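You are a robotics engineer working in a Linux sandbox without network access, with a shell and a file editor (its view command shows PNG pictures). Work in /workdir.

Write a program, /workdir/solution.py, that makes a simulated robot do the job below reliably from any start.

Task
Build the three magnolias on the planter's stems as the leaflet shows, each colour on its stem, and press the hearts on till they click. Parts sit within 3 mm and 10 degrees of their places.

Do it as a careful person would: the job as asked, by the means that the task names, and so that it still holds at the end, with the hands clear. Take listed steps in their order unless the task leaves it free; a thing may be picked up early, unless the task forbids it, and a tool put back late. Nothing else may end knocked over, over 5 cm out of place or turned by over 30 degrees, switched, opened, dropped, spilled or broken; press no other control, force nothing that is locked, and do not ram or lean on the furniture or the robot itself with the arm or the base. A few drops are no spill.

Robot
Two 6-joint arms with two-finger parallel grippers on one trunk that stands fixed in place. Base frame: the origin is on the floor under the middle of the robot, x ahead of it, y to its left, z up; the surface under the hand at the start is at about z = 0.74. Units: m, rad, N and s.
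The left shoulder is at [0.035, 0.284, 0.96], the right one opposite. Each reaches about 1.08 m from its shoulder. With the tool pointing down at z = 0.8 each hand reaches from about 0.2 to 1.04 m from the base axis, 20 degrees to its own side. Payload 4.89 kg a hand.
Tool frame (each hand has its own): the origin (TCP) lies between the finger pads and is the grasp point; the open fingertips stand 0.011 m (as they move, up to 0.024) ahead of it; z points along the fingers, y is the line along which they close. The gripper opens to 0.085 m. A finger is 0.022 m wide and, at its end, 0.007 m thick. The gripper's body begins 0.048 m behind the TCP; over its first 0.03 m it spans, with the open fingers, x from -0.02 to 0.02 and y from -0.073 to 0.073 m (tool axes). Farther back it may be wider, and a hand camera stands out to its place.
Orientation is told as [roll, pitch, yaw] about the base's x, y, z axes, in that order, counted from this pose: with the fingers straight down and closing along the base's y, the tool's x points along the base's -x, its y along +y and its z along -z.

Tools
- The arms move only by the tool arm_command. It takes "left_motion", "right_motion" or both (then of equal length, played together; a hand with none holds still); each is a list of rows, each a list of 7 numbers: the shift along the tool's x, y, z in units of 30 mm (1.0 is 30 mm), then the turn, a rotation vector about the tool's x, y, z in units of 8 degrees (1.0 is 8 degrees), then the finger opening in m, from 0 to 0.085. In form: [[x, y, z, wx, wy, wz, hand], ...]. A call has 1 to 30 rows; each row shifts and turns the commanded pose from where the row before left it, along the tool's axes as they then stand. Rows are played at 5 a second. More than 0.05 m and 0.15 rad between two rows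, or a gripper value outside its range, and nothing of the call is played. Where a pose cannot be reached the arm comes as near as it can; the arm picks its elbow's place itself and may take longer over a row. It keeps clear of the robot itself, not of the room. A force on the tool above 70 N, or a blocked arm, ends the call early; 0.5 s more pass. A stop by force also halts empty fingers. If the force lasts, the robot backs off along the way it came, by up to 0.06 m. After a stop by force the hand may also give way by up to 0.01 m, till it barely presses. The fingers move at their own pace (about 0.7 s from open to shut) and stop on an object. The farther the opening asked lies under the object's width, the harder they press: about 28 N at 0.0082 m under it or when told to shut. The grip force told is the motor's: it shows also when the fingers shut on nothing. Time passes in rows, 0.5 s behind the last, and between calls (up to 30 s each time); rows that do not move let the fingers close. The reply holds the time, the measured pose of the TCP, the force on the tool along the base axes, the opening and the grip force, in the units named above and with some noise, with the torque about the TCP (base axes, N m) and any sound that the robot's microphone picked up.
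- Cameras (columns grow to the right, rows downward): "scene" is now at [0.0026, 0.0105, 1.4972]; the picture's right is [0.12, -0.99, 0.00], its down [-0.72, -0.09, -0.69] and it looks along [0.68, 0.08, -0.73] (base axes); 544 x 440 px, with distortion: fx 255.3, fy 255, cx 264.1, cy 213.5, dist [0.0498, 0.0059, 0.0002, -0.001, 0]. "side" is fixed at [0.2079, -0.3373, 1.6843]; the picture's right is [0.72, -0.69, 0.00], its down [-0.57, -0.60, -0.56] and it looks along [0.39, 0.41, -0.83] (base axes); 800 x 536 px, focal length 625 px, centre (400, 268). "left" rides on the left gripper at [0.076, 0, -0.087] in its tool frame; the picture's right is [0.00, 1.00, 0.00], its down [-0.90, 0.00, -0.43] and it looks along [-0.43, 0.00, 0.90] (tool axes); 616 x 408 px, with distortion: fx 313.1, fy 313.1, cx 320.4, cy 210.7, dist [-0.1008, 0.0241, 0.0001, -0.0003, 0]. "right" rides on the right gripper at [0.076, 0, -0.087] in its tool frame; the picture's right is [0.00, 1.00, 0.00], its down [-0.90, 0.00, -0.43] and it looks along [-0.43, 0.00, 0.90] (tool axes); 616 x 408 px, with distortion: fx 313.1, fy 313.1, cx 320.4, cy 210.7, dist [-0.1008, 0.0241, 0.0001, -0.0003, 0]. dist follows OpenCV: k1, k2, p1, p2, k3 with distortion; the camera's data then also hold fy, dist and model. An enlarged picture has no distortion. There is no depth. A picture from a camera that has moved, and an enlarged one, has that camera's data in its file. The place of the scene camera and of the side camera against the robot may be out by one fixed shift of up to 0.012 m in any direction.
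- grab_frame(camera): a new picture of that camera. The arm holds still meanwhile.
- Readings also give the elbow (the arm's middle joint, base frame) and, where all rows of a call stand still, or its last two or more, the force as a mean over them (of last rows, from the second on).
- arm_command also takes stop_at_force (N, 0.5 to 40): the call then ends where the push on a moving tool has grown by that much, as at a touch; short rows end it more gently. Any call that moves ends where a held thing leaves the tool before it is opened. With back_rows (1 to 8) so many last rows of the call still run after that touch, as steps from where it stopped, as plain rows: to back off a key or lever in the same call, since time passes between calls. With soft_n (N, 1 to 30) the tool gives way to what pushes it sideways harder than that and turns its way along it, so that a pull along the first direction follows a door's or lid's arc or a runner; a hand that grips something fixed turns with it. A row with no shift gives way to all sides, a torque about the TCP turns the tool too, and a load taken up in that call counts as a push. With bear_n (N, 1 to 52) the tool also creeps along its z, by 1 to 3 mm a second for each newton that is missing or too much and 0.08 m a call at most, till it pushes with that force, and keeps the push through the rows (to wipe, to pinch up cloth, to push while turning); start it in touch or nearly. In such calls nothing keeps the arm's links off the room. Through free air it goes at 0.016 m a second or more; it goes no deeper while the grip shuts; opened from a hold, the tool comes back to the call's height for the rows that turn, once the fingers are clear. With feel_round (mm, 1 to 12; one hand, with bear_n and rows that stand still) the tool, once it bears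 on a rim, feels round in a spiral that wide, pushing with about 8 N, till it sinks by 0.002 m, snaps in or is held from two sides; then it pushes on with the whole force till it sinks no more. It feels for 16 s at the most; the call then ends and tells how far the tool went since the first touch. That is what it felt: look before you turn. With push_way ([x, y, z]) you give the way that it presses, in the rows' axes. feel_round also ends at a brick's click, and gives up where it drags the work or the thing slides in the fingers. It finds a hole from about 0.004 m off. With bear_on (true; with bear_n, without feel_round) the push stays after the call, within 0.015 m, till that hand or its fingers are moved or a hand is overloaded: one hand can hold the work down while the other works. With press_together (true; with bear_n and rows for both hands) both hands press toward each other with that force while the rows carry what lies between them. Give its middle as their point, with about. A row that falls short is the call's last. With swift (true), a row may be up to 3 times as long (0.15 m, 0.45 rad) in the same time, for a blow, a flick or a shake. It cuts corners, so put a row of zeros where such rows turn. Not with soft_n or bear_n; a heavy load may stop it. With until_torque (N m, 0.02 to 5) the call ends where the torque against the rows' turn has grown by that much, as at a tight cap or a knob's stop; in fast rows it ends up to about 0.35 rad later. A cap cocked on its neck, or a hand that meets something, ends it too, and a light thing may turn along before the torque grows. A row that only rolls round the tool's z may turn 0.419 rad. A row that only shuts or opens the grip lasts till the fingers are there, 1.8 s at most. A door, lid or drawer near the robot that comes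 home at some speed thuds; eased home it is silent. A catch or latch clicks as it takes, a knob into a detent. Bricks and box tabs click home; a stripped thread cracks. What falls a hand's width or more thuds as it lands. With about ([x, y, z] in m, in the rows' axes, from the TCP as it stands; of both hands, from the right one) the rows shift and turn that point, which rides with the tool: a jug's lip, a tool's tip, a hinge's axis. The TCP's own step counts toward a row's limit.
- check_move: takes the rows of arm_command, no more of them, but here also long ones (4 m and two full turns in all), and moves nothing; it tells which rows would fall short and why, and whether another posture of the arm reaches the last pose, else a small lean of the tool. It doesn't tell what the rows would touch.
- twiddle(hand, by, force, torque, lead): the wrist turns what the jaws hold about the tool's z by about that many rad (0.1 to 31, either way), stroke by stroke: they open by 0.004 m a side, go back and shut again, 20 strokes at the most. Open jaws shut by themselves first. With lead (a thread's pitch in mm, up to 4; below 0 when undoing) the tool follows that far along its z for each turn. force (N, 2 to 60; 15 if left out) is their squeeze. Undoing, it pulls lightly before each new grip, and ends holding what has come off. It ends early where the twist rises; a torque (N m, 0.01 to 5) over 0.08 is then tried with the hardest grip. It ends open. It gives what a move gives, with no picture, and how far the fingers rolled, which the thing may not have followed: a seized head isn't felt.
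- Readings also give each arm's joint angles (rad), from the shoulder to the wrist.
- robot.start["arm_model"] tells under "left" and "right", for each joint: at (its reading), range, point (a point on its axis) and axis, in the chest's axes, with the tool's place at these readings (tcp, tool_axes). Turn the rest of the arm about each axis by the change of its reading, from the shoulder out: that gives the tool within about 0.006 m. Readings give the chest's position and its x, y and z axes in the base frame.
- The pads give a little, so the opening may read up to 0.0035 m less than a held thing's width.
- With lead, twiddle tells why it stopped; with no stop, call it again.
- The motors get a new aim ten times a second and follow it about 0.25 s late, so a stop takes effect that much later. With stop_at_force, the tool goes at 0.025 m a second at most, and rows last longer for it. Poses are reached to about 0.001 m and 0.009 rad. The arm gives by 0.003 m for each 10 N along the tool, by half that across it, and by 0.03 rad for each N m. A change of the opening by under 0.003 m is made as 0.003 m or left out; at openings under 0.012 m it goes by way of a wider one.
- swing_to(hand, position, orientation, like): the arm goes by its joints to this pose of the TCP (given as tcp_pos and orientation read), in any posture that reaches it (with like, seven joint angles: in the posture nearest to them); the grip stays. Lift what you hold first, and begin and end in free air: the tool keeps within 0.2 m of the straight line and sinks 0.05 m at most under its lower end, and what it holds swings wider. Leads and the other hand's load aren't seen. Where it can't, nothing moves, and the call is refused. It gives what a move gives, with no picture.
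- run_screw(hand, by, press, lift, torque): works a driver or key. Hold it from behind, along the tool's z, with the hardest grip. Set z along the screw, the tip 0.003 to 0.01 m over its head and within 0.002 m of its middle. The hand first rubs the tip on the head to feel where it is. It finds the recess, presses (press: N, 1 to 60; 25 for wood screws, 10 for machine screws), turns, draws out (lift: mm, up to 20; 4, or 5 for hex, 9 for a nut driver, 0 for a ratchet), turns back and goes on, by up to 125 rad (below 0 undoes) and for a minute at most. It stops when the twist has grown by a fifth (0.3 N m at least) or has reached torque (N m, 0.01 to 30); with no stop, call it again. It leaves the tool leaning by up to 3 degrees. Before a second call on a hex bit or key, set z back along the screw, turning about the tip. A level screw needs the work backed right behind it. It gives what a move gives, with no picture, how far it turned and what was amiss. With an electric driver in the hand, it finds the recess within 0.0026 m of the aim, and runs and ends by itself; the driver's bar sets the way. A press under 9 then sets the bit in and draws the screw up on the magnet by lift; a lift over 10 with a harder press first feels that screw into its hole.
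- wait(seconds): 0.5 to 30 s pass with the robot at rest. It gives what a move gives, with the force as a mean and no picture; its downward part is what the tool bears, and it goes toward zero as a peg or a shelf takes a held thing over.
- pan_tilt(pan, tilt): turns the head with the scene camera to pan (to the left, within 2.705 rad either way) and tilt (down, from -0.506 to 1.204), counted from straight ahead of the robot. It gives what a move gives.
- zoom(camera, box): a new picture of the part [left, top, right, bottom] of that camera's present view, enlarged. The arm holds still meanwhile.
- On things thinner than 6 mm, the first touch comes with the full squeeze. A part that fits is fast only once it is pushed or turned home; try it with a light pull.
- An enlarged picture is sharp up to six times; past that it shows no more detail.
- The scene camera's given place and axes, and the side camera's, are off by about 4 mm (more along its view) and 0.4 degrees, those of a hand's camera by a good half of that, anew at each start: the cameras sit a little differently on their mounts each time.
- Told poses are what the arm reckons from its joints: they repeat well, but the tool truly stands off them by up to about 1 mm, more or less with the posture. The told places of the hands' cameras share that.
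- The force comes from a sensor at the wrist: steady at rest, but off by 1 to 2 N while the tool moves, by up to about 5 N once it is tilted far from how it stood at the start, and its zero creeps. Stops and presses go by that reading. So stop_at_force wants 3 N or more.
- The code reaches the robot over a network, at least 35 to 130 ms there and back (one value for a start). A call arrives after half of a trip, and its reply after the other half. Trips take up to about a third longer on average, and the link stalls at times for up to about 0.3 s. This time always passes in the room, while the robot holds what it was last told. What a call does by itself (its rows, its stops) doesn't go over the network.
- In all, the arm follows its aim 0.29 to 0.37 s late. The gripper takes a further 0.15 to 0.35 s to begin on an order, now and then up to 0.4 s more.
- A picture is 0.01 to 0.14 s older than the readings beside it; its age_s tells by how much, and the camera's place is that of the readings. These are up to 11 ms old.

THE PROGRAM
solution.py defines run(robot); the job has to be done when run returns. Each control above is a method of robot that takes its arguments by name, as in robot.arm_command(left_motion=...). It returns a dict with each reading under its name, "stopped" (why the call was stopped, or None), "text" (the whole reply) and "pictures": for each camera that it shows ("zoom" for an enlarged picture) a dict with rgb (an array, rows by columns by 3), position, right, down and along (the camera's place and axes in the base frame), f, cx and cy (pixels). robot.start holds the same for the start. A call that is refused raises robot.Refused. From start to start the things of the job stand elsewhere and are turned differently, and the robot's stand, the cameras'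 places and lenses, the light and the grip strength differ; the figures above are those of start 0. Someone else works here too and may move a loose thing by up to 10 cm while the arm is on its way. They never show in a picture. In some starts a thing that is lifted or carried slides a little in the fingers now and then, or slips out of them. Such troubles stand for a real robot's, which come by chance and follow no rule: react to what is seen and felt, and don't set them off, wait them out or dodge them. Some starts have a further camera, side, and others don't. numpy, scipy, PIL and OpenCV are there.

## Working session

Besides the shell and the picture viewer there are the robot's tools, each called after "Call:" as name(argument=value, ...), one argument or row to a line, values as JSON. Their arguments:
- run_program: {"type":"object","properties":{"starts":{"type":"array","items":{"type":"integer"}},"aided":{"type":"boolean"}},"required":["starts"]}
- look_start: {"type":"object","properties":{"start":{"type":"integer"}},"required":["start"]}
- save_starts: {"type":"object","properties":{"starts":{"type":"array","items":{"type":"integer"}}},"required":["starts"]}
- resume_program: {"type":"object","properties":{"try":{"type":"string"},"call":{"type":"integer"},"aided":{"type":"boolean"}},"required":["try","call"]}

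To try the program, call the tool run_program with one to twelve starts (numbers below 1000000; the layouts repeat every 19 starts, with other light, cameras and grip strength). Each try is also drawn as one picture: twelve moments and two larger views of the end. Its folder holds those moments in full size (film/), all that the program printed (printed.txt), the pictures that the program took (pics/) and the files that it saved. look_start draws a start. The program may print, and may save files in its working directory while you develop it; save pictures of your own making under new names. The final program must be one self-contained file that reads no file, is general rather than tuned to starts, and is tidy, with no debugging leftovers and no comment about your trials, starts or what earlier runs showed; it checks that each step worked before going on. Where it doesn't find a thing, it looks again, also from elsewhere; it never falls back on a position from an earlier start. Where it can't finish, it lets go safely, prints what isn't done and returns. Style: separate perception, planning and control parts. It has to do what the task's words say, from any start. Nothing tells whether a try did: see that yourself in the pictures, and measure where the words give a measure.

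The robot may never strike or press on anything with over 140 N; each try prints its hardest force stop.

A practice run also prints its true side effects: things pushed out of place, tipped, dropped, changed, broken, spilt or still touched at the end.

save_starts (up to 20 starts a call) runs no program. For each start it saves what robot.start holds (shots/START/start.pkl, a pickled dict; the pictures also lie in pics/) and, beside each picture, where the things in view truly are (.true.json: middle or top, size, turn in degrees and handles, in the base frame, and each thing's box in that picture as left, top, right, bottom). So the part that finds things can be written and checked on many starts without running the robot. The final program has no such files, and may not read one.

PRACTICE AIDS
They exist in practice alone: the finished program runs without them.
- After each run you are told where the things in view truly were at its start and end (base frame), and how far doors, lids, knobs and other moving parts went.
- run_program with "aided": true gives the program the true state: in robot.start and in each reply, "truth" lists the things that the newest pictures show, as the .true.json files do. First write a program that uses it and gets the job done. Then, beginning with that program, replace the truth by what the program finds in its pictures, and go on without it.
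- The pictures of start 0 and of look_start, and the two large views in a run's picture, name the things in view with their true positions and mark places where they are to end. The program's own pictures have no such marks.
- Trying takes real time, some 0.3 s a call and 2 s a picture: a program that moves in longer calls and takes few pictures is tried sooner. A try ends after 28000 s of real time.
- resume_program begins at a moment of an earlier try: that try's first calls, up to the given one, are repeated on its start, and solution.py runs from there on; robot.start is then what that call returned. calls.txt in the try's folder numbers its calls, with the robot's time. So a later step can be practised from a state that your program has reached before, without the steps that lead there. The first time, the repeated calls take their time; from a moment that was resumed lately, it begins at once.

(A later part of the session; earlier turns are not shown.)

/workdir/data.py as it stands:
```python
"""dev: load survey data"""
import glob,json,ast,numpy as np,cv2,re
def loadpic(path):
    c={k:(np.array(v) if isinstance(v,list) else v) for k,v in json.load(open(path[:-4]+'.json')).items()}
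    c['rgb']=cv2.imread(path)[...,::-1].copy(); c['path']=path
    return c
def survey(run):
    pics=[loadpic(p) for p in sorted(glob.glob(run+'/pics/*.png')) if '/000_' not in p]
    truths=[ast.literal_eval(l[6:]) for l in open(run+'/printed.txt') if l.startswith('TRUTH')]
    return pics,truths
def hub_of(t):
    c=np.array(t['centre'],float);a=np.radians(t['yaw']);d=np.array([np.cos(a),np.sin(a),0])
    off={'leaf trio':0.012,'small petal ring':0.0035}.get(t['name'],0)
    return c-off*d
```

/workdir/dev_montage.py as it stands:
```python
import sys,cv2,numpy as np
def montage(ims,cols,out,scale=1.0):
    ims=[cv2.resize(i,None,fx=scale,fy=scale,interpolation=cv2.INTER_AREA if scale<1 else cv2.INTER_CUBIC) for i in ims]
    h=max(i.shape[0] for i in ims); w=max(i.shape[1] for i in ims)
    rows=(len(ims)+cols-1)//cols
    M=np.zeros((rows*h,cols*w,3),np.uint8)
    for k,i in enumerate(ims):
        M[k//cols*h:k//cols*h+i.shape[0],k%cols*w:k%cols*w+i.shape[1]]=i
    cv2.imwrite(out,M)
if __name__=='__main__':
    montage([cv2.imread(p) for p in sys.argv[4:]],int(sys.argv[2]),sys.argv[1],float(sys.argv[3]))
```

```bash
cd /workdir && cat src/f_plan*; cat lib.py harness.py lg.py sub.py; ls runs
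```

```text
class Obstacles:
    """The room's things as upright cylinders, flat-sided blocks and a map of unknown clutter."""

    def __init__(self, scene, without=None, built=None):
        """Leaves out one loose part or stem, the one that the hand is to work on."""
        columns = [(*part.middle[:2], max(part.kind.radius, part.kind.height / 2), TABLE, TABLE + part.kind.height)
                   for part in scene.parts if part is not without]
        for stem in STEMS:
            if stem is not without:
                columns.append((*scene.seat(LEAF, stem)[:2], 6 * MM, TABLE, stem.top))
        for kind, stem in scene.built if built is None else built:
            if stem is not without:
                x, y, z = scene.seat(kind, stem)
                columns.append((x, y, kind.radius, z, z + kind.height))
        self.columns = np.array(columns)
        solids = [scene.planter.point(box_corners(PLANTER_SIZE))]
        if scene.leaflet:
            solids.append(scene.leaflet.point(leaflet_corners()))
        self.blocks = [np.unique(ConvexHull(corners).equations.round(5), axis=0) for corners in solids]
        self.clutter = scene.clutter

    def distance(self, points):
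        """From each point to the nearest thing other than the table."""
        x, y, radius, low, high = self.columns.T
        aside = np.hypot(points[..., 0, None] - x, points[..., 1, None] - y) - radius
        above = np.maximum(points[..., 2, None] - high, low - points[..., 2, None])
        nearest = np.hypot(np.maximum(aside, 0), np.maximum(above, 0)).min(-1)
        for faces in self.blocks:
            nearest = np.minimum(nearest, (points @ faces[:, :3].T + faces[:, 3]).max(-1))
        index = (points.reshape(-1, 3) - (*CELLS[0, 0], TABLE)).T / CELL
        clutter = ndimage.map_coordinates(self.clutter, index, order=1, cval=1.0).reshape(nearest.shape)
        return np.minimum(nearest, clutter)

    def clearance(self, reach, poses, opening, load=None):
        """The free room round the arm at each pose, up to a limit; below zero where it is out of reach."""
        axes = tool_axes(poses)
        spare, (wrist, knuckle, forearm_end, elbow) = reach.solve(poses, axes)
        centres, radii = hand_spheres(opening)
        off_table = centres[:, 2] < -0.04
        if load is not None:
            centres, radii = np.r_[centres, load[0]], np.r_[radii, load[1]]
            off_table = np.r_[off_table, np.zeros(len(load[1]), bool)]
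        forearm = [forearm_end + share * (elbow - forearm_end) for share in (0, 0.2, 0.4)]
        points = np.concatenate([centres @ axes.transpose(0, 2, 1) + poses[:, None, :3],
                                 np.stack([wrist, knuckle, *forearm], 1)], 1)
        radii, off_table = np.r_[radii, [0.065] * 5], np.r_[off_table, [True] * 5]
        room = np.full(len(poses), -1.0)
        near = points[spare > 0]
        if len(near):
            table = np.where(off_table, near[..., 2] - TABLE + 6 * MM, 1.0)
            room[spare > 0] = (np.minimum(self.distance(near), table) - radii).min(1)
        return np.minimum(room, AMPLE_ROOM)


@dataclass(frozen=True, eq=False)
class Grip:
    """How a part sits in the hand: its foot and axes in the tool's frame."""
    kind: Kind
    foot: np.ndarray
    axes: np.ndarray
    opening: float
    cost: float = 0.0

    @classmethod
    def of(cls, part, pose, opening, cost=0.0):
        tool = tool_axes(pose)
        return cls(part.kind, (part.foot - pose[:3]) @ tool, tool.T @ part.axes, opening, cost)

    def pose_for(self, foot, axes, reach):
        """The tool's pose that puts the part's foot there, with those axes."""
        tool = axes @ self.axes.T
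        tcp = foot - tool @ self.foot
        return pose_of(tcp, tool, reach.bearing(tcp - reach.tool_length * tool[:, 2]))

    def spheres(self):
        """Spheres, in the tool's frame, that cover the part."""
        kind = self.kind
        rim = turn_about_z(np.arange(12 if kind.petals else 0) * 30 * DEG)[:, :, 0] * (kind.radius - 11 * MM)
        centres = np.r_[[UP * 0.01], rim + UP * (kind.height - 8 * MM)]
        return centres @ self.axes.T + self.foot, np.full(len(centres), 13 * MM)


def upright_grip(part, yaw, pitch):
    """From above, on a ring's hub or on a standing heart, with the lower corner of a finger's end
    kept off the petals."""
    kind, tilt = part.kind, abs(pitch)
    corner = FINGER_WIDTH / 2 - 4 * MM * min(tilt / (15 * DEG), 1)
    point = part.foot + UP * (kind.finger_height + corner * np.tan(tilt) - 2 * MM * np.sin(tilt))
    in_tool = (-np.sign(pitch) * (FINGER_WIDTH / 2 - corner / np.cos(tilt)), 0, FINGERTIP)
    return Grip.of(part, pose_at(point, yaw, pitch, in_tool), kind.opening, (tilt / (12 * DEG)) ** 2 + 3 * (tilt > 0))


def lying_grip(part, twist, pitch):
    """On a lying heart, with the fingers' ends just off the table; untwisted, they close across it."""
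    depth = HEART.radius - 1.3 * MM - (FINGER_WIDTH / 2 - 2 * MM) * np.sin(abs(pitch))
    in_tool = (-np.sign(pitch) * 2 * MM, 0, FINGERTIP - depth / np.cos(pitch))
    opening = HEART.opening + 6 * MM * min(2 * abs(np.sin(twist)), 1)
    cost = abs(np.sin(twist)) + 2 * abs(np.sin(2 * twist)) + abs(pitch) / (30 * DEG)
    return Grip.of(part, pose_at(part.middle, part.turn + twist, pitch, in_tool), opening, cost)


def resting_frames(kind, place, upright):
    """Feet and axes of a part that rests at a place, turned every way."""
    sites = np.c_[np.tile(place[:2], (12, 1)), np.arange(12) * 30 * DEG]
    if kind is HEART:
        return list(zip(*heart_frames(sites, upright)))
    return [(place, axes) for axes in turn_about_z(sites[:, 2])]


@dataclass(frozen=True, eq=False)
class Move:
    """One arm takes a part and brings it to a stem, or to another place on the table."""
    arm: str
    grip: Grip
    foot: np.ndarray
    axes: np.ndarray
    stem: Stem = None


class Planner:
    """Chooses the arm, the grip, the places and the ways."""

    PITCHES = np.array([0, -6, -10, -14, -18, -22, -26]) * DEG

    def __init__(self, scene, reaches):
        self.scene, self.reaches = scene, reaches

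    def costs(self, arm, obstacles, options, lift):
        """What each option (grip, foot, axes) costs for coming straight down there from lift above."""
        if not options:
            return np.zeros(0)
        reach = self.reaches[arm]
        poses = np.array([grip.pose_for(foot, axes, reach) for grip, foot, axes in options])
        opening = max(grip.opening for grip, _, _ in options)
        room = np.min([obstacles.clearance(reach, poses + np.r_[UP * rise, 0, 0, 0], opening)
                       for rise in np.linspace(0, lift, 3)], axis=0)
        twist = abs(poses[:, 5] - reach.bearing(poses[:, :3]))
        return np.where(room > LEAST_ROOM, 12 * (1 - room / AMPLE_ROOM) ** 2 + (twist / (100 * DEG)) ** 2, np.inf)

    def pick_costs(self, arm, part, grips, built=None):
        obstacles = Obstacles(self.scene, part, built)
        options = [(grip, part.foot, part.axes) for grip in grips]
        return self.costs(arm, obstacles, options, PICK_LIFT) + [grip.cost for grip in grips]

    def grips(self, arm, part, stand_up=False):
        """The ways to take a part; with stand_up, those that let a lying heart be stood on its foot."""
        if stand_up:
            return [lying_grip(part, twist * DEG, pitch * DEG)
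                    for twist, pitches in ((0, (45, 52, 60)), (180, (-45, -38))) for pitch in pitches]
        if not part.upright:
            return [lying_grip(part, twist * DEG, pitch * DEG)
                    for twist in range(0, 360, 10) for pitch in (0, -7, 7, -15, 15, -25, 25, -40)]
        bearing = self.reaches[arm].bearing(part.foot)
        return [upright_grip(part, bearing + twist * DEG, pitch)
                for twist in range(-135, 136, 15) for pitch in self.PITCHES]

    def to_stem(self, part, stem, built=None):
        """The cheapest move that takes an upright part straight to its stem, with its cost."""
        seat, best = self.scene.seat(part.kind, stem), (np.inf, None)
        lift = stem.top - seat[2] + STEM_LIFT
        obstacles = Obstacles(self.scene, stem, built)
        for arm, reach in self.reaches.items():
            placed = Part(part.kind, part.colour, seat, turn_about_z(self.scene.turn_on(part.kind, stem)))
            grips = [upright_grip(placed, reach.bearing(seat) + twist * DEG, pitch)
                     for twist in range(-90, 91, 10) for pitch in self.PITCHES]
            put_costs = self.costs(arm, obstacles, [(grip, seat, placed.axes) for grip in grips], lift)
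            turns = part.kind.petals or 12
            choices = [(replace(grips[i], axes=grips[i].axes @ turn_about_z(2 * np.pi * k / turns)),
                        placed.axes @ turn_about_z(2 * np.pi * k / turns), put_costs[i])
                       for i in np.argsort(put_costs + [grip.cost for grip in grips])[:40]
                       if np.isfinite(put_costs[i]) for k in range(turns)]
            if choices:
                totals = self.pick_costs(arm, part, [grip for grip, _, _ in choices], built) + [c for _, _, c in choices]
                grip, axes, _ = choices[np.argmin(totals)]
                if totals.min() < best[0]:
                    best = totals.min(), Move(arm, grip, seat, axes, stem)
        return best

    def free_places(self, part, count=10):
        """Places on the table with room for a part, well within reach and away from the flowers."""
        scene, cells = self.scene, cells_at(TABLE)
        room = ndimage.distance_transform_edt(scene.usable) * CELL - 0.015
        room = np.minimum(room, Obstacles(scene, part, ALL_BUILT).distance(cells + UP * 0.005)) - part.kind.radius
        from_stems = np.min([np.linalg.norm(cells - scene.seat(LEAF, stem) * (1, 1, 0) - UP * TABLE, axis=2)
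                             for stem in STEMS], axis=0)
        far = np.max([np.linalg.norm(CELLS - reach.shoulder[:2], axis=2) for reach in self.reaches.values()], axis=0)
        cost = (np.maximum(0.07 - room, 0) / 0.02) ** 2 + (np.maximum(0.2 - from_stems, 0) / 0.04) ** 2
        cost += (np.maximum(far - 0.78, 0) / 0.06) ** 2 + np.linalg.norm(CELLS - part.foot[:2], axis=2) / 0.3
        cost[(room < 8 * MM) | (CELLS[..., 0] < 0.4)] = np.inf
        places = []
        while len(places) < count and np.isfinite(cost.min()):
            places.append(cells[np.unravel_index(np.argmin(cost), cost.shape)])
            cost[np.linalg.norm(cells - places[-1], axis=2) < 0.05] = np.inf
        return places

    def to_table(self, part, stand_up):
        """Moves that set a part down elsewhere, the better places first, each with its cost."""
        obstacles, held = Obstacles(self.scene, part), {}
        for arm in self.reaches:
            grips = self.grips(arm, part, stand_up)
            costs = self.pick_costs(arm, part, grips)
            held[arm] = [(grips[i], costs[i]) for i in np.argsort(costs)[:6] if np.isfinite(costs[i])]
        for place in self.free_places(part) if any(held.values()) else ():
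            frames = resting_frames(part.kind, place, part.upright or stand_up)
            moves = []
            for arm, choices in held.items():
                options = [(grip, foot, axes) for grip, _ in choices for foot, axes in frames]
                costs = self.costs(arm, obstacles, options, PICK_LIFT) + np.repeat([c for _, c in choices], len(frames))
                moves += [(cost, Move(arm, *option)) for cost, option in zip(costs, options) if np.isfinite(cost)]
            yield sorted(moves, key=lambda move: move[0])

    def stand_up_cost(self, part):
        return min(self.pick_costs(arm, part, self.grips(arm, part, True)).min() for arm in self.reaches)

    def by_table(self, part, stem, stand_up, built=None):
        """The cheapest move to a place on the table from which the part can go on, with its cost."""
        best, tried = (np.inf, None), 0
        for rank, moves in enumerate(self.to_table(part, stand_up)):
            stays_lying = not (part.upright or stand_up)
            for cost, move in moves[:24 if stays_lying else 1]:
                moved = Part(part.kind, part.colour, move.foot, move.axes)
                ahead = Planner(replace(self.scene, parts=[p for p in self.scene.parts if p is not part]), self.reaches)
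                cost += rank + (ahead.stand_up_cost(moved) if stays_lying else ahead.to_stem(moved, stem, built)[0])
                if cost < best[0]:
                    best = cost, move
            tried += np.isfinite(best[0])
            if tried == 3:
                break
        return best

    def next_move(self, part, stem):
        """The next move on a part's way to its stem, or None if no arm can make one."""
        cost, move = self.to_stem(part, stem) if part.upright else self.by_table(part, stem, True)
        handiest = min(self.pick_costs(arm, part, self.grips(arm, part)).min() for arm in self.reaches)
        if move is None or self.pick_costs(move.arm, part, [move.grip])[0] > handiest + DETOUR_COST:
            detour_cost, detour = self.by_table(part, stem, False)
            if detour_cost + DETOUR_COST < cost or move is None:
                return detour
        return move

    def is_hemmed_in(self, part):
        """Whether the finished flowers will make a part harder to take than it is now."""
        now, later = (min(self.pick_costs(arm, part, self.grips(arm, part), built).min() for arm in self.reaches)
                      for built in (None, ALL_BUILT))
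        return later > now + 2

    def move_aside(self, part):
        """A move to open table; a lying heart is stood up on the way if that can be done with ease."""
        ways = [self.by_table(part, STEMS[1], False, ALL_BUILT)]
        if not part.upright:
            cost, move = self.by_table(part, STEMS[1], True, ALL_BUILT)
            ways.append((cost - DETOUR_COST, move))
        return min(ways, key=lambda way: way[0])[1]

    def put_away(self, arm, part, grip):
        """Where to set down a part that is in the hand already, or None."""
        obstacles = Obstacles(self.scene, part)
        for place in self.free_places(part, 30):
            options = [(grip, foot, axes) for foot, axes in resting_frames(part.kind, place, part.upright)]
            costs = self.costs(arm, obstacles, options, PICK_LIFT)
            if np.isfinite(costs.min()):
                return Move(arm, *options[np.argmin(costs)])
        return None

    def look_poses(self, arm, point, distance, like, shifts=(0.0,), without=None):
        """Poses that show a point between the open fingers, turned as nearly as may be like a pose.

        There is one for each shift to the side. None if the arm cannot see the point.
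        """
        reach, obstacles = self.reaches[arm], Obstacles(self.scene, without)
        lean = like[3:5] @ heading(like[5] + np.pi / 2)[:2]
        pitch = lean if -30 * DEG < lean < 0 else 0.0
        options = grid(np.arange(-180, 181, 15) * DEG, np.array([0, -6, 6, -12, -18, -25]) * DEG, [1.0, 1.3, 0.75])
        poses = np.array([[pose_at(point, like[5] + turn, pitch + tip, (0, shift, distance * scale))
                           for shift in shifts] for turn, tip, scale in options]).reshape(-1, 6)
        cameras = poses[:, :3] + tool_axes(poses) @ CAMERA
        shares = np.linspace(0.1, 0.9, 12)[:, None]
        sight = obstacles.distance(point + shares * (cameras - point)[:, None]).min(1)
        steep = unit(cameras - point)[:, 2] > np.cos(58 * DEG)
        fine = (obstacles.clearance(reach, poses, WIDE_OPEN) > 4 * LEAST_ROOM) & steep
        cost = abs(options[:, 0]) + 4 * abs(options[:, 1]) + 2 * abs(options[:, 2] - 1)
        cost += 4 * np.maximum(1 - sight.reshape(len(options), -1).min(1) / 0.012, 0)
        cost[~fine.reshape(len(options), -1).all(1)] = np.inf
        return poses.reshape(len(options), -1, 6)[np.argmin(cost)] if np.isfinite(cost.min()) else None

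    def within_reach(self, arm, pose):
        """The pose, drawn in toward the shoulder as far as the arm needs."""
        reach = self.reaches[arm]
        inward = unit(np.r_[reach.shoulder[:2] - pose[:2], 0, 0, 0, 0])
        poses = pose + np.arange(0, 0.4, 0.01)[:, None] * inward
        return poses[np.argmax(reach.solve(poses, tool_axes(poses))[0] > 4 * MM)]

    def route(self, arm, start, goal, opening, load=None, without=None):
        """Waypoints of a free way between two poses, or None."""
        reach, obstacles = self.reaches[arm], Obstacles(self.scene, without)

        def raised(pose, height, back=0.0):
            inward = unit(np.r_[reach.shoulder[:2] - pose[:2], 0])
            return self.within_reach(arm, shifted(pose, UP * max(height - pose[2], 0) + back * inward))

        def is_free(waypoints, room, growth):
            """Near its ends, a way needs no more room than the ends themselves have."""
            poses = between(waypoints, 0.012, 5 * DEG)
            needed = [at_end - 2 * MM + growth * np.linalg.norm(poses[:, :2] - end[:2], axis=1)
                      for end, at_end in zip((start, goal), ends)]
            return np.all(obstacles.clearance(reach, poses, opening, load) >= np.minimum(np.minimum(*needed), room))

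        ends = np.maximum(obstacles.clearance(reach, np.array([start, goal]), opening, load), -0.02)
        ways = [[start, goal]]
        for height in np.arange(min(start[2], goal[2]) + 0.04, 1.16, 0.04):
            for back in (0.0, 0.08, 0.2):
                up, down = raised(start, height, back), raised(goal, height, back)
                ways += [[start, up, goal], [start, down, goal], [start, up, down, goal]]
                if back:
                    ways.append([start, raised(start, height), up, down, raised(goal, height), goal])
        ways.sort(key=lambda way: sum(np.linalg.norm(b[:3] - a[:3]) + 0.03 for a, b in zip(way[:-1], way[1:])))
        return next((way for room, growth in ((TRAVEL_ROOM, 0.2), (3 * LEAST_ROOM, 0.05))
                     for way in ways if is_free(way, room, growth)), None)
"""dev: the program's parts, loaded together"""
import os
FILES=[f for f in ('a_head','b_kit','c_geom','d_see','d_survey','e0_body','e_kin','f_plan','g_ctl','h_job') if os.path.exists('/workdir/src/'+f+'.py')]
SOURCE=''.join(open('/workdir/src/'+f+'.py').read() for f in FILES)
open('/workdir/_all.py','w').write(SOURCE)
from _all import *
from data import *
import pickle,time,sys
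def tool_of(V):
    CAMR=np.array([[0,1,0],[-0.9023,0,-0.4312],[-0.4312,0,0.9023]]).T
    R=V.axes.T@CAMR.T; return V.position-R@CAMERA,R
def picture(p,g=0.085):
    V=View(p);t,R=tool_of(V);return Picture(V,finger_hulls(pose_of(t,R,0),g))
PAL={'table':(120,70,40),'green':(0,160,0),'grass':(0,255,150),'yellow':(0,220,255),'pink':(200,0,255),'white':(255,255,255)}
def paint(P):
    im=np.zeros_like(P.view.rgb)
    for k,c in PAL.items(): im[P.masks[k]]=c
    im[P.clear==0]//=3
    return im
from dev_montage import montage


# ---------------- development harness (not part of the final program) ----------------
import pickle, sys, traceback, time
_LOG = []
_real_run = run
def _note(*a):
    _LOG.append(dict(kind='note', text=' '.join(str(x) for x in a)))
class _Robot:
    def __init__(s, r):
        s._r = r; s.start = r.start; s.Refused = r.Refused
        _LOG.append(dict(kind='start', reply={k: v for k, v in r.start.items() if k != 'pictures'}))
    def __getattr__(s, name):
        def call(**kw):
            f = sys._getframe(1); stack = []
            while f and f.f_code.co_name != 'run':
                stack.append(f.f_code.co_name); f = f.f_back
            r = getattr(s._r, name)(**kw)
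            _LOG.append(dict(kind=name, stack=stack[::-1], kw=kw, cpu=time.process_time(), reply={k: v for k, v in r.items() if k != 'pictures'}))
            return r
        return call
def _spy(owner, name, show):
    get = (lambda: owner[name]) if isinstance(owner, dict) else (lambda: getattr(owner, name))
    f = get()
    def g(*a, **k):
        r = f(*a, **k)
        try: _LOG.append(dict(kind='spy', name=name, data=show(r, *a, **k)))
        except Exception as e: _note('spy failed', name, repr(e))
        return r
    owner.__setitem__(name, g) if isinstance(owner, dict) else setattr(owner, name, g)
def _before(owner, name, show):
    f = getattr(owner, name)
    def g(*a, **k):
        _LOG.append(dict(kind='spy', name=name, data=show(*a, **k)))
        return f(*a, **k)
    setattr(owner, name, g)
_pd = lambda p: dict(kind=p.kind.name, colour=p.colour, foot=p.foot.copy(), axes=p.axes.copy(), match=p.match)
_G = globals()
_spy(_G, 'locate_pin', lambda r, v, g, w: dict(place=r[0], edges=r[1], guess=g))
_spy(_G, 'locate_hub', lambda r, v, g, w: dict(place=r[0], edges=r[1], guess=g))
_spy(_G, 'meeting_point', lambda r, *a: dict(tip=r[0], miss=r[1]))
_spy(_G, 'camera_error', lambda r, *a: dict(error=r[0], misfit=r[1]))
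_spy(_G, 'grasp', lambda r, *a: dict(foot=r.foot, axes=r.axes))
_spy(Job, 'look_at', lambda r, s, arm, part, like: dict(ok=r, **_pd(part)))
_spy(Job, 'take_stock', lambda r, s, p: dict(planter=astuple(s.scene.planter), leaflet=s.scene.leaflet and astuple(s.scene.leaflet), parts=[_pd(q) for q in s.scene.parts]))
_before(Job, 'carry_out', lambda s, part, m: dict(arm=m.arm, stem=m.stem and m.stem.index, to=m.foot, pick=m.grip.pose_for(part.foot, part.axes, s.arms[m.arm].reach), put=m.grip.pose_for(m.foot, m.axes, s.arms[m.arm].reach), **_pd(part)))
_before(Job, 'recover', lambda s, m: dict(text=str(m)))
def run(robot):
    try:
        _real_run(_Robot(robot))
    except Exception:
        print(traceback.format_exc()[-900:])
    finally:
        pickle.dump(_LOG, open('log.pkl', 'wb'))
"""dev: print a run's log.  lg.py run [first last] [-v]"""
import pickle,sys,numpy as np,glob
np.set_printoptions(precision=4,suppress=True,linewidth=200)
def load(run):
    run=glob.glob('/workdir/runs/*'+run)[-1] if not run.startswith(('runs','/')) else run
    L=pickle.load(open(run+'/log.pkl','rb'));n=0
    for e in L:
        if 'kw' in e: n+=1
        e['n']=n
    return run,L
def fmt(v):
    if isinstance(v,np.ndarray): return str(np.round(v,4)) if v.ndim==1 else 'z'+str(np.round(v[:,2],2))+'x%.0f'%np.degrees(np.arctan2(v[1,0],v[0,0]))
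    if isinstance(v,(float,np.floating)): return '%.4g'%v
    if isinstance(v,list): return 'list%d'%len(v)
    if isinstance(v,tuple): return str(np.round(v,4))
    return str(v)
def line(e):
    if e['kind']=='spy': return '     *'+e['name']+' '+' '.join(k+'='+fmt(v) for k,v in e['data'].items())
    if e['kind']=='note': return '     !'+e['text']
    if 'kw' not in e: return ''
    r=e['reply'];s='%d t=%.0f %s'%(e['n'],r['clock'],'.'.join(e['stack'][-3:]))
    if e['kind']=='arm_command':
        a='left' if 'left_motion' in e['kw'] else 'right'
        s+=' %s%d %s F%s g%.4f'%(a[0],len(e['kw'][a+'_motion']),r[a+'_tcp_pos'],r[a+'_ft_force'],r[a+'_finger_gap'])
        if r['stopped']: s+=' STOP:'+str(r['stopped'])[:70]
    s+=' '.join(' <'+l+'>' for l in r['text'].split('\n') if l.startswith('heard'))
    return s
if __name__=='__main__':
    run,L=load(sys.argv[1]);a,b=(int(sys.argv[2]),int(sys.argv[3])) if len(sys.argv)>3 else (0,10**9)
    for e in L:
        if a<=e['n']<=b and ('-s' not in sys.argv or e['kind']=='spy'): print(line(e))
def sub(f,a,b):
    s=open('/workdir/src/'+f).read(); assert a in s,(f,a); open('/workdir/src/'+f,'w').write(s.replace(a,b))
def cut(f,a,b,new):
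    s=open('/workdir/src/'+f).read(); i=s.index(a); j=s.index(b,i) if b else len(s); open('/workdir/src/'+f,'w').write(s[:i]+new+s[j:])
002_start0
003_start0
004_start0
005_start0
006_start0
007_start0
008_start20
008_start21
008_start22
008_start23
008_start24
008_start25
008_start26
008_start27
008_start28
008_start29
008_start30
008_start31
009_start0
010_start0
```

```bash
cd /workdir && python lg.py 010_start0 360 385; ls runs/010_start0/pics | sed -n 1,400p | tr '\n' ' '
```

```text
360 t=578 grasp.lower.play r12 [0.4928, 0.4204, 0.7675] F[-0.2, 1.4, 0.2] g0.0236
361 t=579 grasp.set_fingers.play r2 [0.4926, 0.4203, 0.7668] F[0.0, 1.8, 0.2] g0.0156
362 t=581 grasp.rise.play r4 [0.4927, 0.4203, 0.812] F[-0.6, 1.7, -0.3] g0.0156
     *grasp foot=[-0.0072  0.      0.0294] axes=z[ 0.79 -0.   -0.62]x0
363 t=585 move_alone.travel.play r18 [0.5122, 0.1759, 0.8089] F[-0.5, 2.0, -2.3] g0.0156
364 t=588 set_down.lower.play r15 [0.5119, 0.1758, 0.7676] F[-0.5, 1.7, -1.4] g0.0156 STOP:stopped in row 12 (right hand): the force on the tool changed by as mu
365 t=589 let_go.rise.play r1 [0.5119, 0.1758, 0.7676] F[-0.5, 1.3, -2.0] g0.0156
366 t=590 let_go.set_fingers.play r2 [0.5119, 0.1758, 0.7676] F[-0.8, 1.7, -1.8] g0.0240
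367 t=592 let_go.rise.play r4 [0.512, 0.1758, 0.8131] F[-1.1, 1.8, -2.8] g0.0240
     *carry_out arm=left stem=0 to=[0.6754 0.2688 0.876 ] pick=[ 0.52    0.16    0.7693  0.     -0.     -0.0992] put=[ 0.6754  0.2688  0.9053  0.     -0.     -0.3771] kind=heart colour=heart foot=[0.52 0.16 0.74] axes=z[0. 0. 1.]x-60 match=0.9005
368 t=598 move_alone.travel.play r24 [0.4518, -0.5713, 1.0993] F[0.3, 1.2, -0.1] g0.0240
369 t=601 move_alone.travel.play l10 [0.6837, 0.2915, 0.9529] F[0.2, 0.1, 0.3] g0.0852
000_left.json 000_left.png 000_right.json 000_right.png 000_scene.json 000_scene.png 000_side.json 000_side.png 003_right.json 003_right.png 006_right.json 006_right.png 009_left.json 009_left.png 012_left.json 012_left.png 014_left.json 014_left.png 017_left.json 017_left.png 020_left.json 020_left.png 021_zoom.json 021_zoom.png 023_zoom.json 023_zoom.png 026_zoom.json 026_zoom.png 028_zoom.json 028_zoom.png 032_right.json 032_right.png 033_zoom.json 033_zoom.png 035_zoom.json 035_zoom.png 038_zoom.json 038_zoom.png 040_zoom.json 040_zoom.png 044_zoom.json 044_zoom.png 046_zoom.json 046_zoom.png 049_left.json 049_left.png 050_zoom.json 050_zoom.png 058_zoom.json 058_zoom.png 078_zoom.json 078_zoom.png 081_zoom.json 081_zoom.png 083_left.json 083_left.png 084_zoom.json 084_zoom.png 092_zoom.json 092_zoom.png 105_zoom.json 105_zoom.png 109_zoom.json 109_zoom.png 111_zoom.json 111_zoom.png 113_right.json 113_right.png 114_zoom.json 114_zoom.png 121_zoom.json 121_zoom.png 132_zoom.json 132_zoom.png 136_zoom.json 136_zoom.png 138_zoom.json 138_zoom.png 140_left.json 140_left.png 141_zoom.json 141_zoom.png 148_zoom.json 148_zoom.png 160_zoom.json 160_zoom.png 163_zoom.json 163_zoom.png 165_zoom.json 165_zoom.png 167_left.json 167_left.png 168_zoom.json 168_zoom.png 175_zoom.json 175_zoom.png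 188_zoom.json 188_zoom.png 190_zoom.json 190_zoom.png 193_zoom.json 193_zoom.png 195_left.json 195_left.png 196_zoom.json 196_zoom.png 203_zoom.json 203_zoom.png 216_zoom.json 216_zoom.png 218_zoom.json 218_zoom.png 220_zoom.json 220_zoom.png 222_left.json 222_left.png 223_zoom.json 223_zoom.png 230_zoom.json 230_zoom.png 244_zoom.json 244_zoom.png 246_zoom.json 246_zoom.png 249_left.json 249_left.png 250_zoom.json 250_zoom.png 256_zoom.json 256_zoom.png 271_zoom.json 271_zoom.png 273_zoom.json 273_zoom.png 275_left.json 275_left.png 276_zoom.json 276_zoom.png 282_zoom.json 282_zoom.png 294_zoom.json 294_zoom.png 296_zoom.json 296_zoom.png 298_zoom.json 298_zoom.png 300_left.json 300_left.png 301_zoom.json 301_zoom.png 308_zoom.json 308_zoom.png 326_zoom.json 326_zoom.png 328_zoom.json 328_zoom.png 330_left.json 330_left.png 331_zoom.json 331_zoom.png 337_zoom.json 337_zoom.png 349_zoom.json 349_zoom.png 353_zoom.json 353_zoom.png 355_zoom.json 355_zoom.png 358_right.json 358_right.png 359_zoom.json 359_zoom.png 365_zoom.json 365_zoom.png 377_zoom.json 377_zoom.png 379_zoom.json 379_zoom.png 381_zoom.json 381_zoom.png 383_right.json 383_right.png 384_zoom.json 384_zoom.png 390_zoom.json 390_zoom.png 400_zoom.json 400_zoom.png 402_right.json 402_right.png 403_zoom.json 403_zoom.png 416_zoom.json 416_zoom.png 418_zoom.json 418_zoom.png 420_zoom.json 420_zoom.png 422_zoom.json 422_zoom.png 425_right.json 425_right.png 427_right.json 427_right.png 430_left.json 430_left.png 432_left.json 432_left.png 435_left.json 435_left.png 437_left.json 437_left.png 439_zoom.json 439_zoom.png 441_zoom.json 441_zoom.png 443_zoom.json 443_zoom.png 445_zoom.json 445_zoom.png 448_right.json 448_right.png 450_right.json 450_right.png 453_left.json 453_left.png 455_left.json 455_left.png 457_left.json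 457_left.png 459_left.json 459_left.png 462_zoom.json 462_zoom.png 464_zoom.json 464_zoom.png 466_zoom.json 466_zoom.png 468_zoom.json 468_zoom.png 471_right.json 471_right.png 473_right.json 473_right.png 476_left.json 476_left.png 478_left.json 478_left.png 480_left.json 480_left.png 482_left.json 482_left.png 484_zoom.json 484_zoom.png 486_zoom.json 486_zoom.png 488_zoom.json 488_zoom.png 491_zoom.json 491_zoom.png 494_right.json 494_right.png 496_right.json 496_right.png 499_left.json 499_left.png 501_left.json 501_left.png 503_left.json 503_left.png 505_left.json 505_left.png 507_zoom.json 507_zoom.png 509_zoom.json 509_zoom.png 511_zoom.json 511_zoom.png 513_zoom.json 513_zoom.png 516_right.json 516_right.png 519_right.json 519_right.png 522_left.json 522_left.png 524_left.json 524_left.png 526_left.json 526_left.png 528_left.json 528_left.png 530_zoom.json 530_zoom.png 532_zoom.json 532_zoom.png 534_zoom.json 534_zoom.png 536_zoom.json 536_zoom.png 539_right.json 539_right.png 541_right.json 541_right.png 544_left.json 544_left.png 546_left.json 546_left.png 549_left.json 549_left.png 551_left.json 551_left.png 553_zoom.json 553_zoom.png 555_zoom.json 555_zoom.png 557_zoom.json 557_zoom.png 559_zoom.json 559_zoom.png 562_right.json 562_right.png 564_right.json 564_right.png 567_left.json 567_left.png 569_left.json 569_left.png 571_left.json 571_left.png 573_left.json 573_left.png 575_zoom.json 575_zoom.png 577_zoom.json 577_zoom.png 579_zoom.json 579_zoom.png 582_zoom.json 582_zoom.png 585_right.json 585_right.png 587_right.json 587_right.png 590_left.json 590_left.png 592_left.json 592_left.png 594_left.json 594_left.png 596_left.json 596_left.png 598_zoom.json 598_zoom.png 600_zoom.json 600_zoom.png 602_zoom.json 602_zoom.png 604_zoom.json 604_zoom.png 607_right.json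 607_right.png 609_right.json 609_right.png 613_left.json 613_left.png 615_left.json 615_left.png 617_left.json 617_left.png 619_left.json 619_left.png 621_zoom.json 621_zoom.png 623_zoom.json 623_zoom.png 625_zoom.json 625_zoom.png 627_zoom.json 627_zoom.png 630_right.json 630_right.png 632_right.json 632_right.png 635_left.json 635_left.png 637_left.json 637_left.png 639_left.json 639_left.png 641_left.json 641_left.png 643_zoom.json 643_zoom.png 646_zoom.json 646_zoom.png 648_zoom.json 648_zoom.png 650_zoom.json 650_zoom.png Traceback (most recent call last):
  File "/workdir/lg.py", line 31, in <module>
    if a<=e['n']<=b and ('-s' not in sys.argv or e['kind']=='spy'): print(line(e))
                                                                          ~~~~^^^
  File "/workdir/lg.py", line 21, in line
    r=e['reply'];s='%d t=%.0f %s'%(e['n'],r['clock'],'.'.join(e['stack'][-3:]))
                                          ~^^^^^^^^^
KeyError: 'clock'
```

```bash
cd /workdir && sed -i "s/r\['clock'\],'.'/r.get('clock',0),'.'/" lg.py && python lg.py 010_start0 366 385; head -30 runs/010_start0/calls.txt; python dev_montage.py a 3 0.8 runs/010_start0/pics/{416,418,420,422,337,349}_zoom.png
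```

```text
366 t=590 let_go.set_fingers.play r2 [0.5119, 0.1758, 0.7676] F[-0.8, 1.7, -1.8] g0.0240
367 t=592 let_go.rise.play r4 [0.512, 0.1758, 0.8131] F[-1.1, 1.8, -2.8] g0.0240
     *carry_out arm=left stem=0 to=[0.6754 0.2688 0.876 ] pick=[ 0.52    0.16    0.7693  0.     -0.     -0.0992] put=[ 0.6754  0.2688  0.9053  0.     -0.     -0.3771] kind=heart colour=heart foot=[0.52 0.16 0.74] axes=z[0. 0. 1.]x-60 match=0.9005
368 t=598 move_alone.travel.play r24 [0.4518, -0.5713, 1.0993] F[0.3, 1.2, -0.1] g0.0240
369 t=601 move_alone.travel.play l10 [0.6837, 0.2915, 0.9529] F[0.2, 0.1, 0.3] g0.0852
370 t=0 carry_out.measure_pin.close_up
371 t=602 move_alone.travel.play l3 [0.6657, 0.2454, 0.9529] F[0.4, 0.7, 0.1] g0.0852
372 t=0 carry_out.measure_pin.close_up
     *locate_pin place=[0.6726 0.2692 0.884 ] edges=2.037 guess=[0.6754 0.2688 0.884 ]
     *locate_pin place=[0.6744 0.2662 0.884 ] edges=2.074 guess=[0.6754 0.2688 0.884 ]
     *meeting_point tip=[0.6761 0.2665 0.8778] miss=0.001299
373 t=604 move_alone.travel.play l3 [0.6845, 0.2918, 0.9538] F[-0.2, 0.3, -0.2] g0.0852
374 t=0 carry_out.measure_pin.close_up
375 t=605 move_alone.travel.play l3 [0.6661, 0.2456, 0.9533] F[0.9, 0.6, 0.5] g0.0852
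376 t=0 carry_out.measure_pin.close_up
     *locate_pin place=[0.6791 0.2766 0.884 ] edges=2.351 guess=[0.6754 0.2688 0.884 ]
     *locate_pin place=[0.6753 0.2764 0.884 ] edges=2.329 guess=[0.6754 0.2688 0.884 ]
     *meeting_point tip=[0.6792 0.276  0.8796] miss=0.001606
377 t=608 move_alone.travel.play l11 [0.4498, 0.5696, 1.0998] F[0.5, 0.1, 0.3] g0.0852
378 t=611 move_alone.travel.play r10 [0.5213, -0.1802, 1.0999] F[-0.5, 0.2, -0.2] g0.0852
379 t=0 look_round.survey.shot
380 t=613 move_alone.travel.play r7 [0.7911, -0.1799, 1.0996] F[0.1, 0.2, 0.2] g0.0852
381 t=0 look_round.survey.shot
382 t=617 move_alone.travel.play r13 [0.4518, -0.5698, 1.0997] F[-0.4, 1.0, -0.1] g0.0852
383 t=618 move_alone.travel.play l3 [0.5205, 0.5202, 1.0994] F[0.0, 0.5, 0.5] g0.0852
384 t=0 look_round.survey.shot
385 t=620 move_alone.travel.play l7 [0.7901, 0.5201, 1.099] F[0.5, 0.0, 0.0] g0.0852
1 2.7 s arm_command
2 4.7 s arm_command
3 4.8 s grab_frame
4 7.2 s arm_command
5 7.3 s grab_frame
6 10.7 s arm_command
7 12.0 s arm_command
8 12.2 s grab_frame
9 14.3 s arm_command
10 14.4 s grab_frame
11 17.2 s arm_command
12 17.3 s grab_frame
13 19.7 s arm_command
14 19.8 s grab_frame
15 27.9 s arm_command
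16 28.0 s grab_frame
17 28.2 s zoom
18 29.4 s arm_command
19 29.5 s zoom
20 34.3 s arm_command
21 34.5 s zoom
22 35.9 s arm_command
23 36.0 s zoom
24 39.3 s arm_command
25 43.3 s arm_command
26 43.4 s grab_frame
27 43.6 s zoom
28 44.7 s arm_command
29 44.9 s zoom
30 49.7 s arm_commandTraceback (most recent call last):
  File "/workdir/dev_montage.py", line 11, in <module>
    montage([cv2.imread(p) for p in sys.argv[4:]],int(sys.argv[2]),sys.argv[1],float(sys.argv[3]))
    ~~~~~~~^^^^^^^^^^^^^^^^^^^^^^^^^^^^^^^^^^^^^^^^^^^^^^^^^^^^^^^^^^^^^^^^^^^^^^^^^^^^^^^^^^^^^^^
  File "/workdir/dev_montage.py", line 9, in montage
    cv2.imwrite(out,M)
    ~~~~~~~~~~~^^^^^^^
cv2.error: OpenCV(4.12.0) /io/opencv/modules/imgcodecs/src/loadsave.cpp:1051: error: (-2:Unspecified error) could not find a writer for the specified extension in function 'imwrite_'
```

View /workdir/v/a.png

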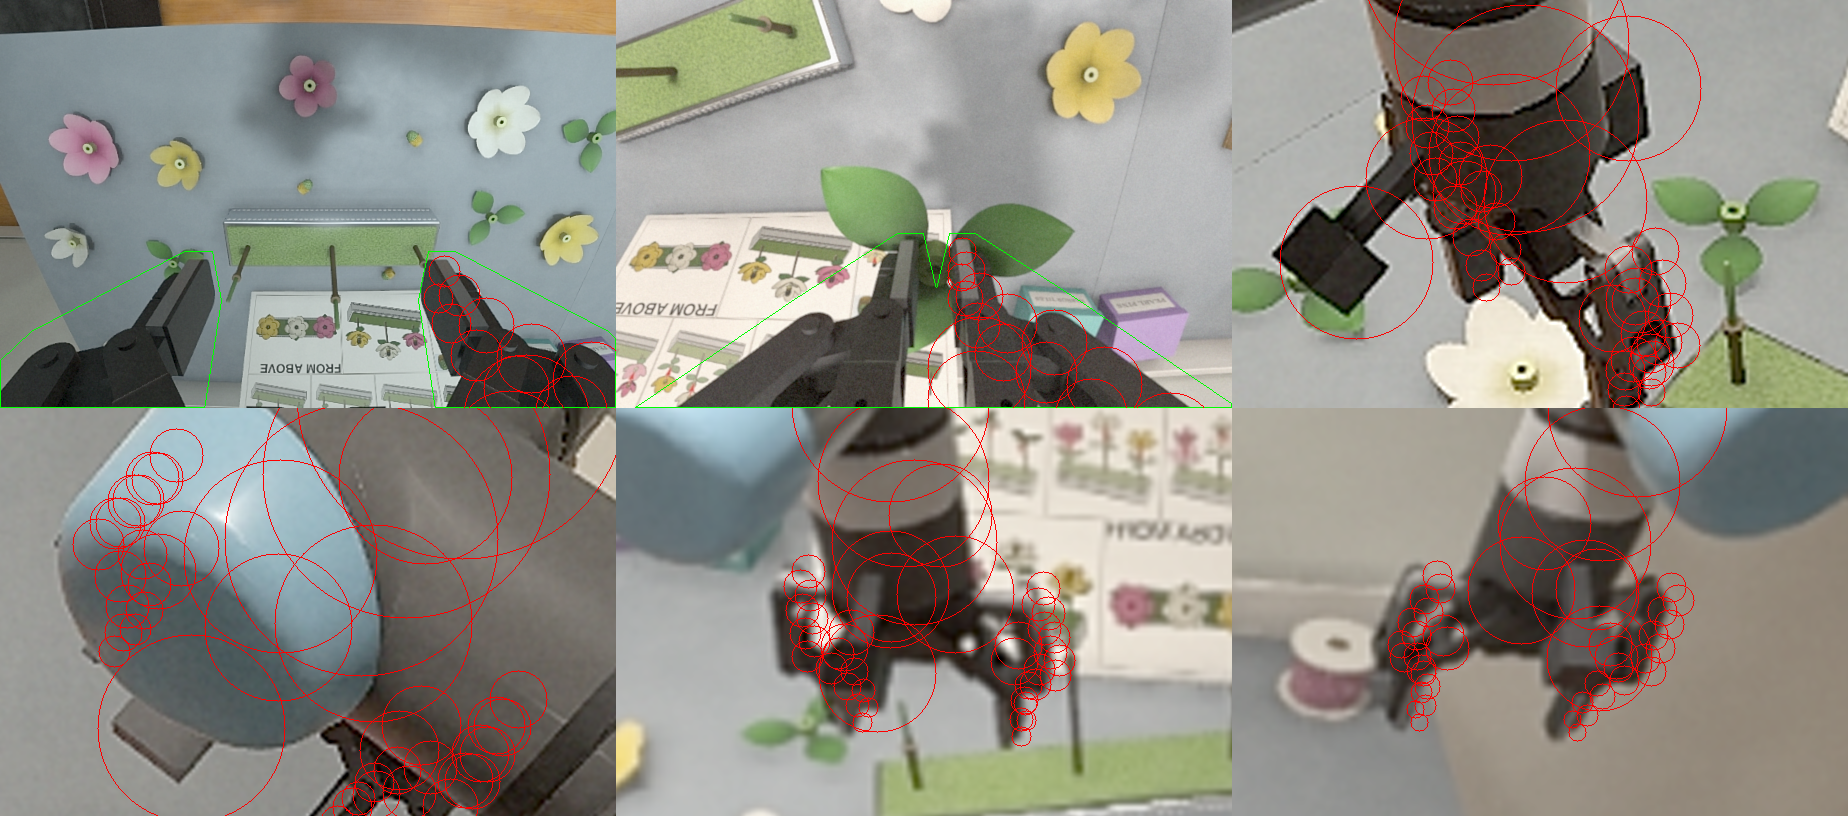

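```bash
cd /workdir && python dev_montage.py v/a.png 3 1 runs/010_start0/pics/{416,418,390,400,337,349}_zoom.png
```

```text
(no output)
```

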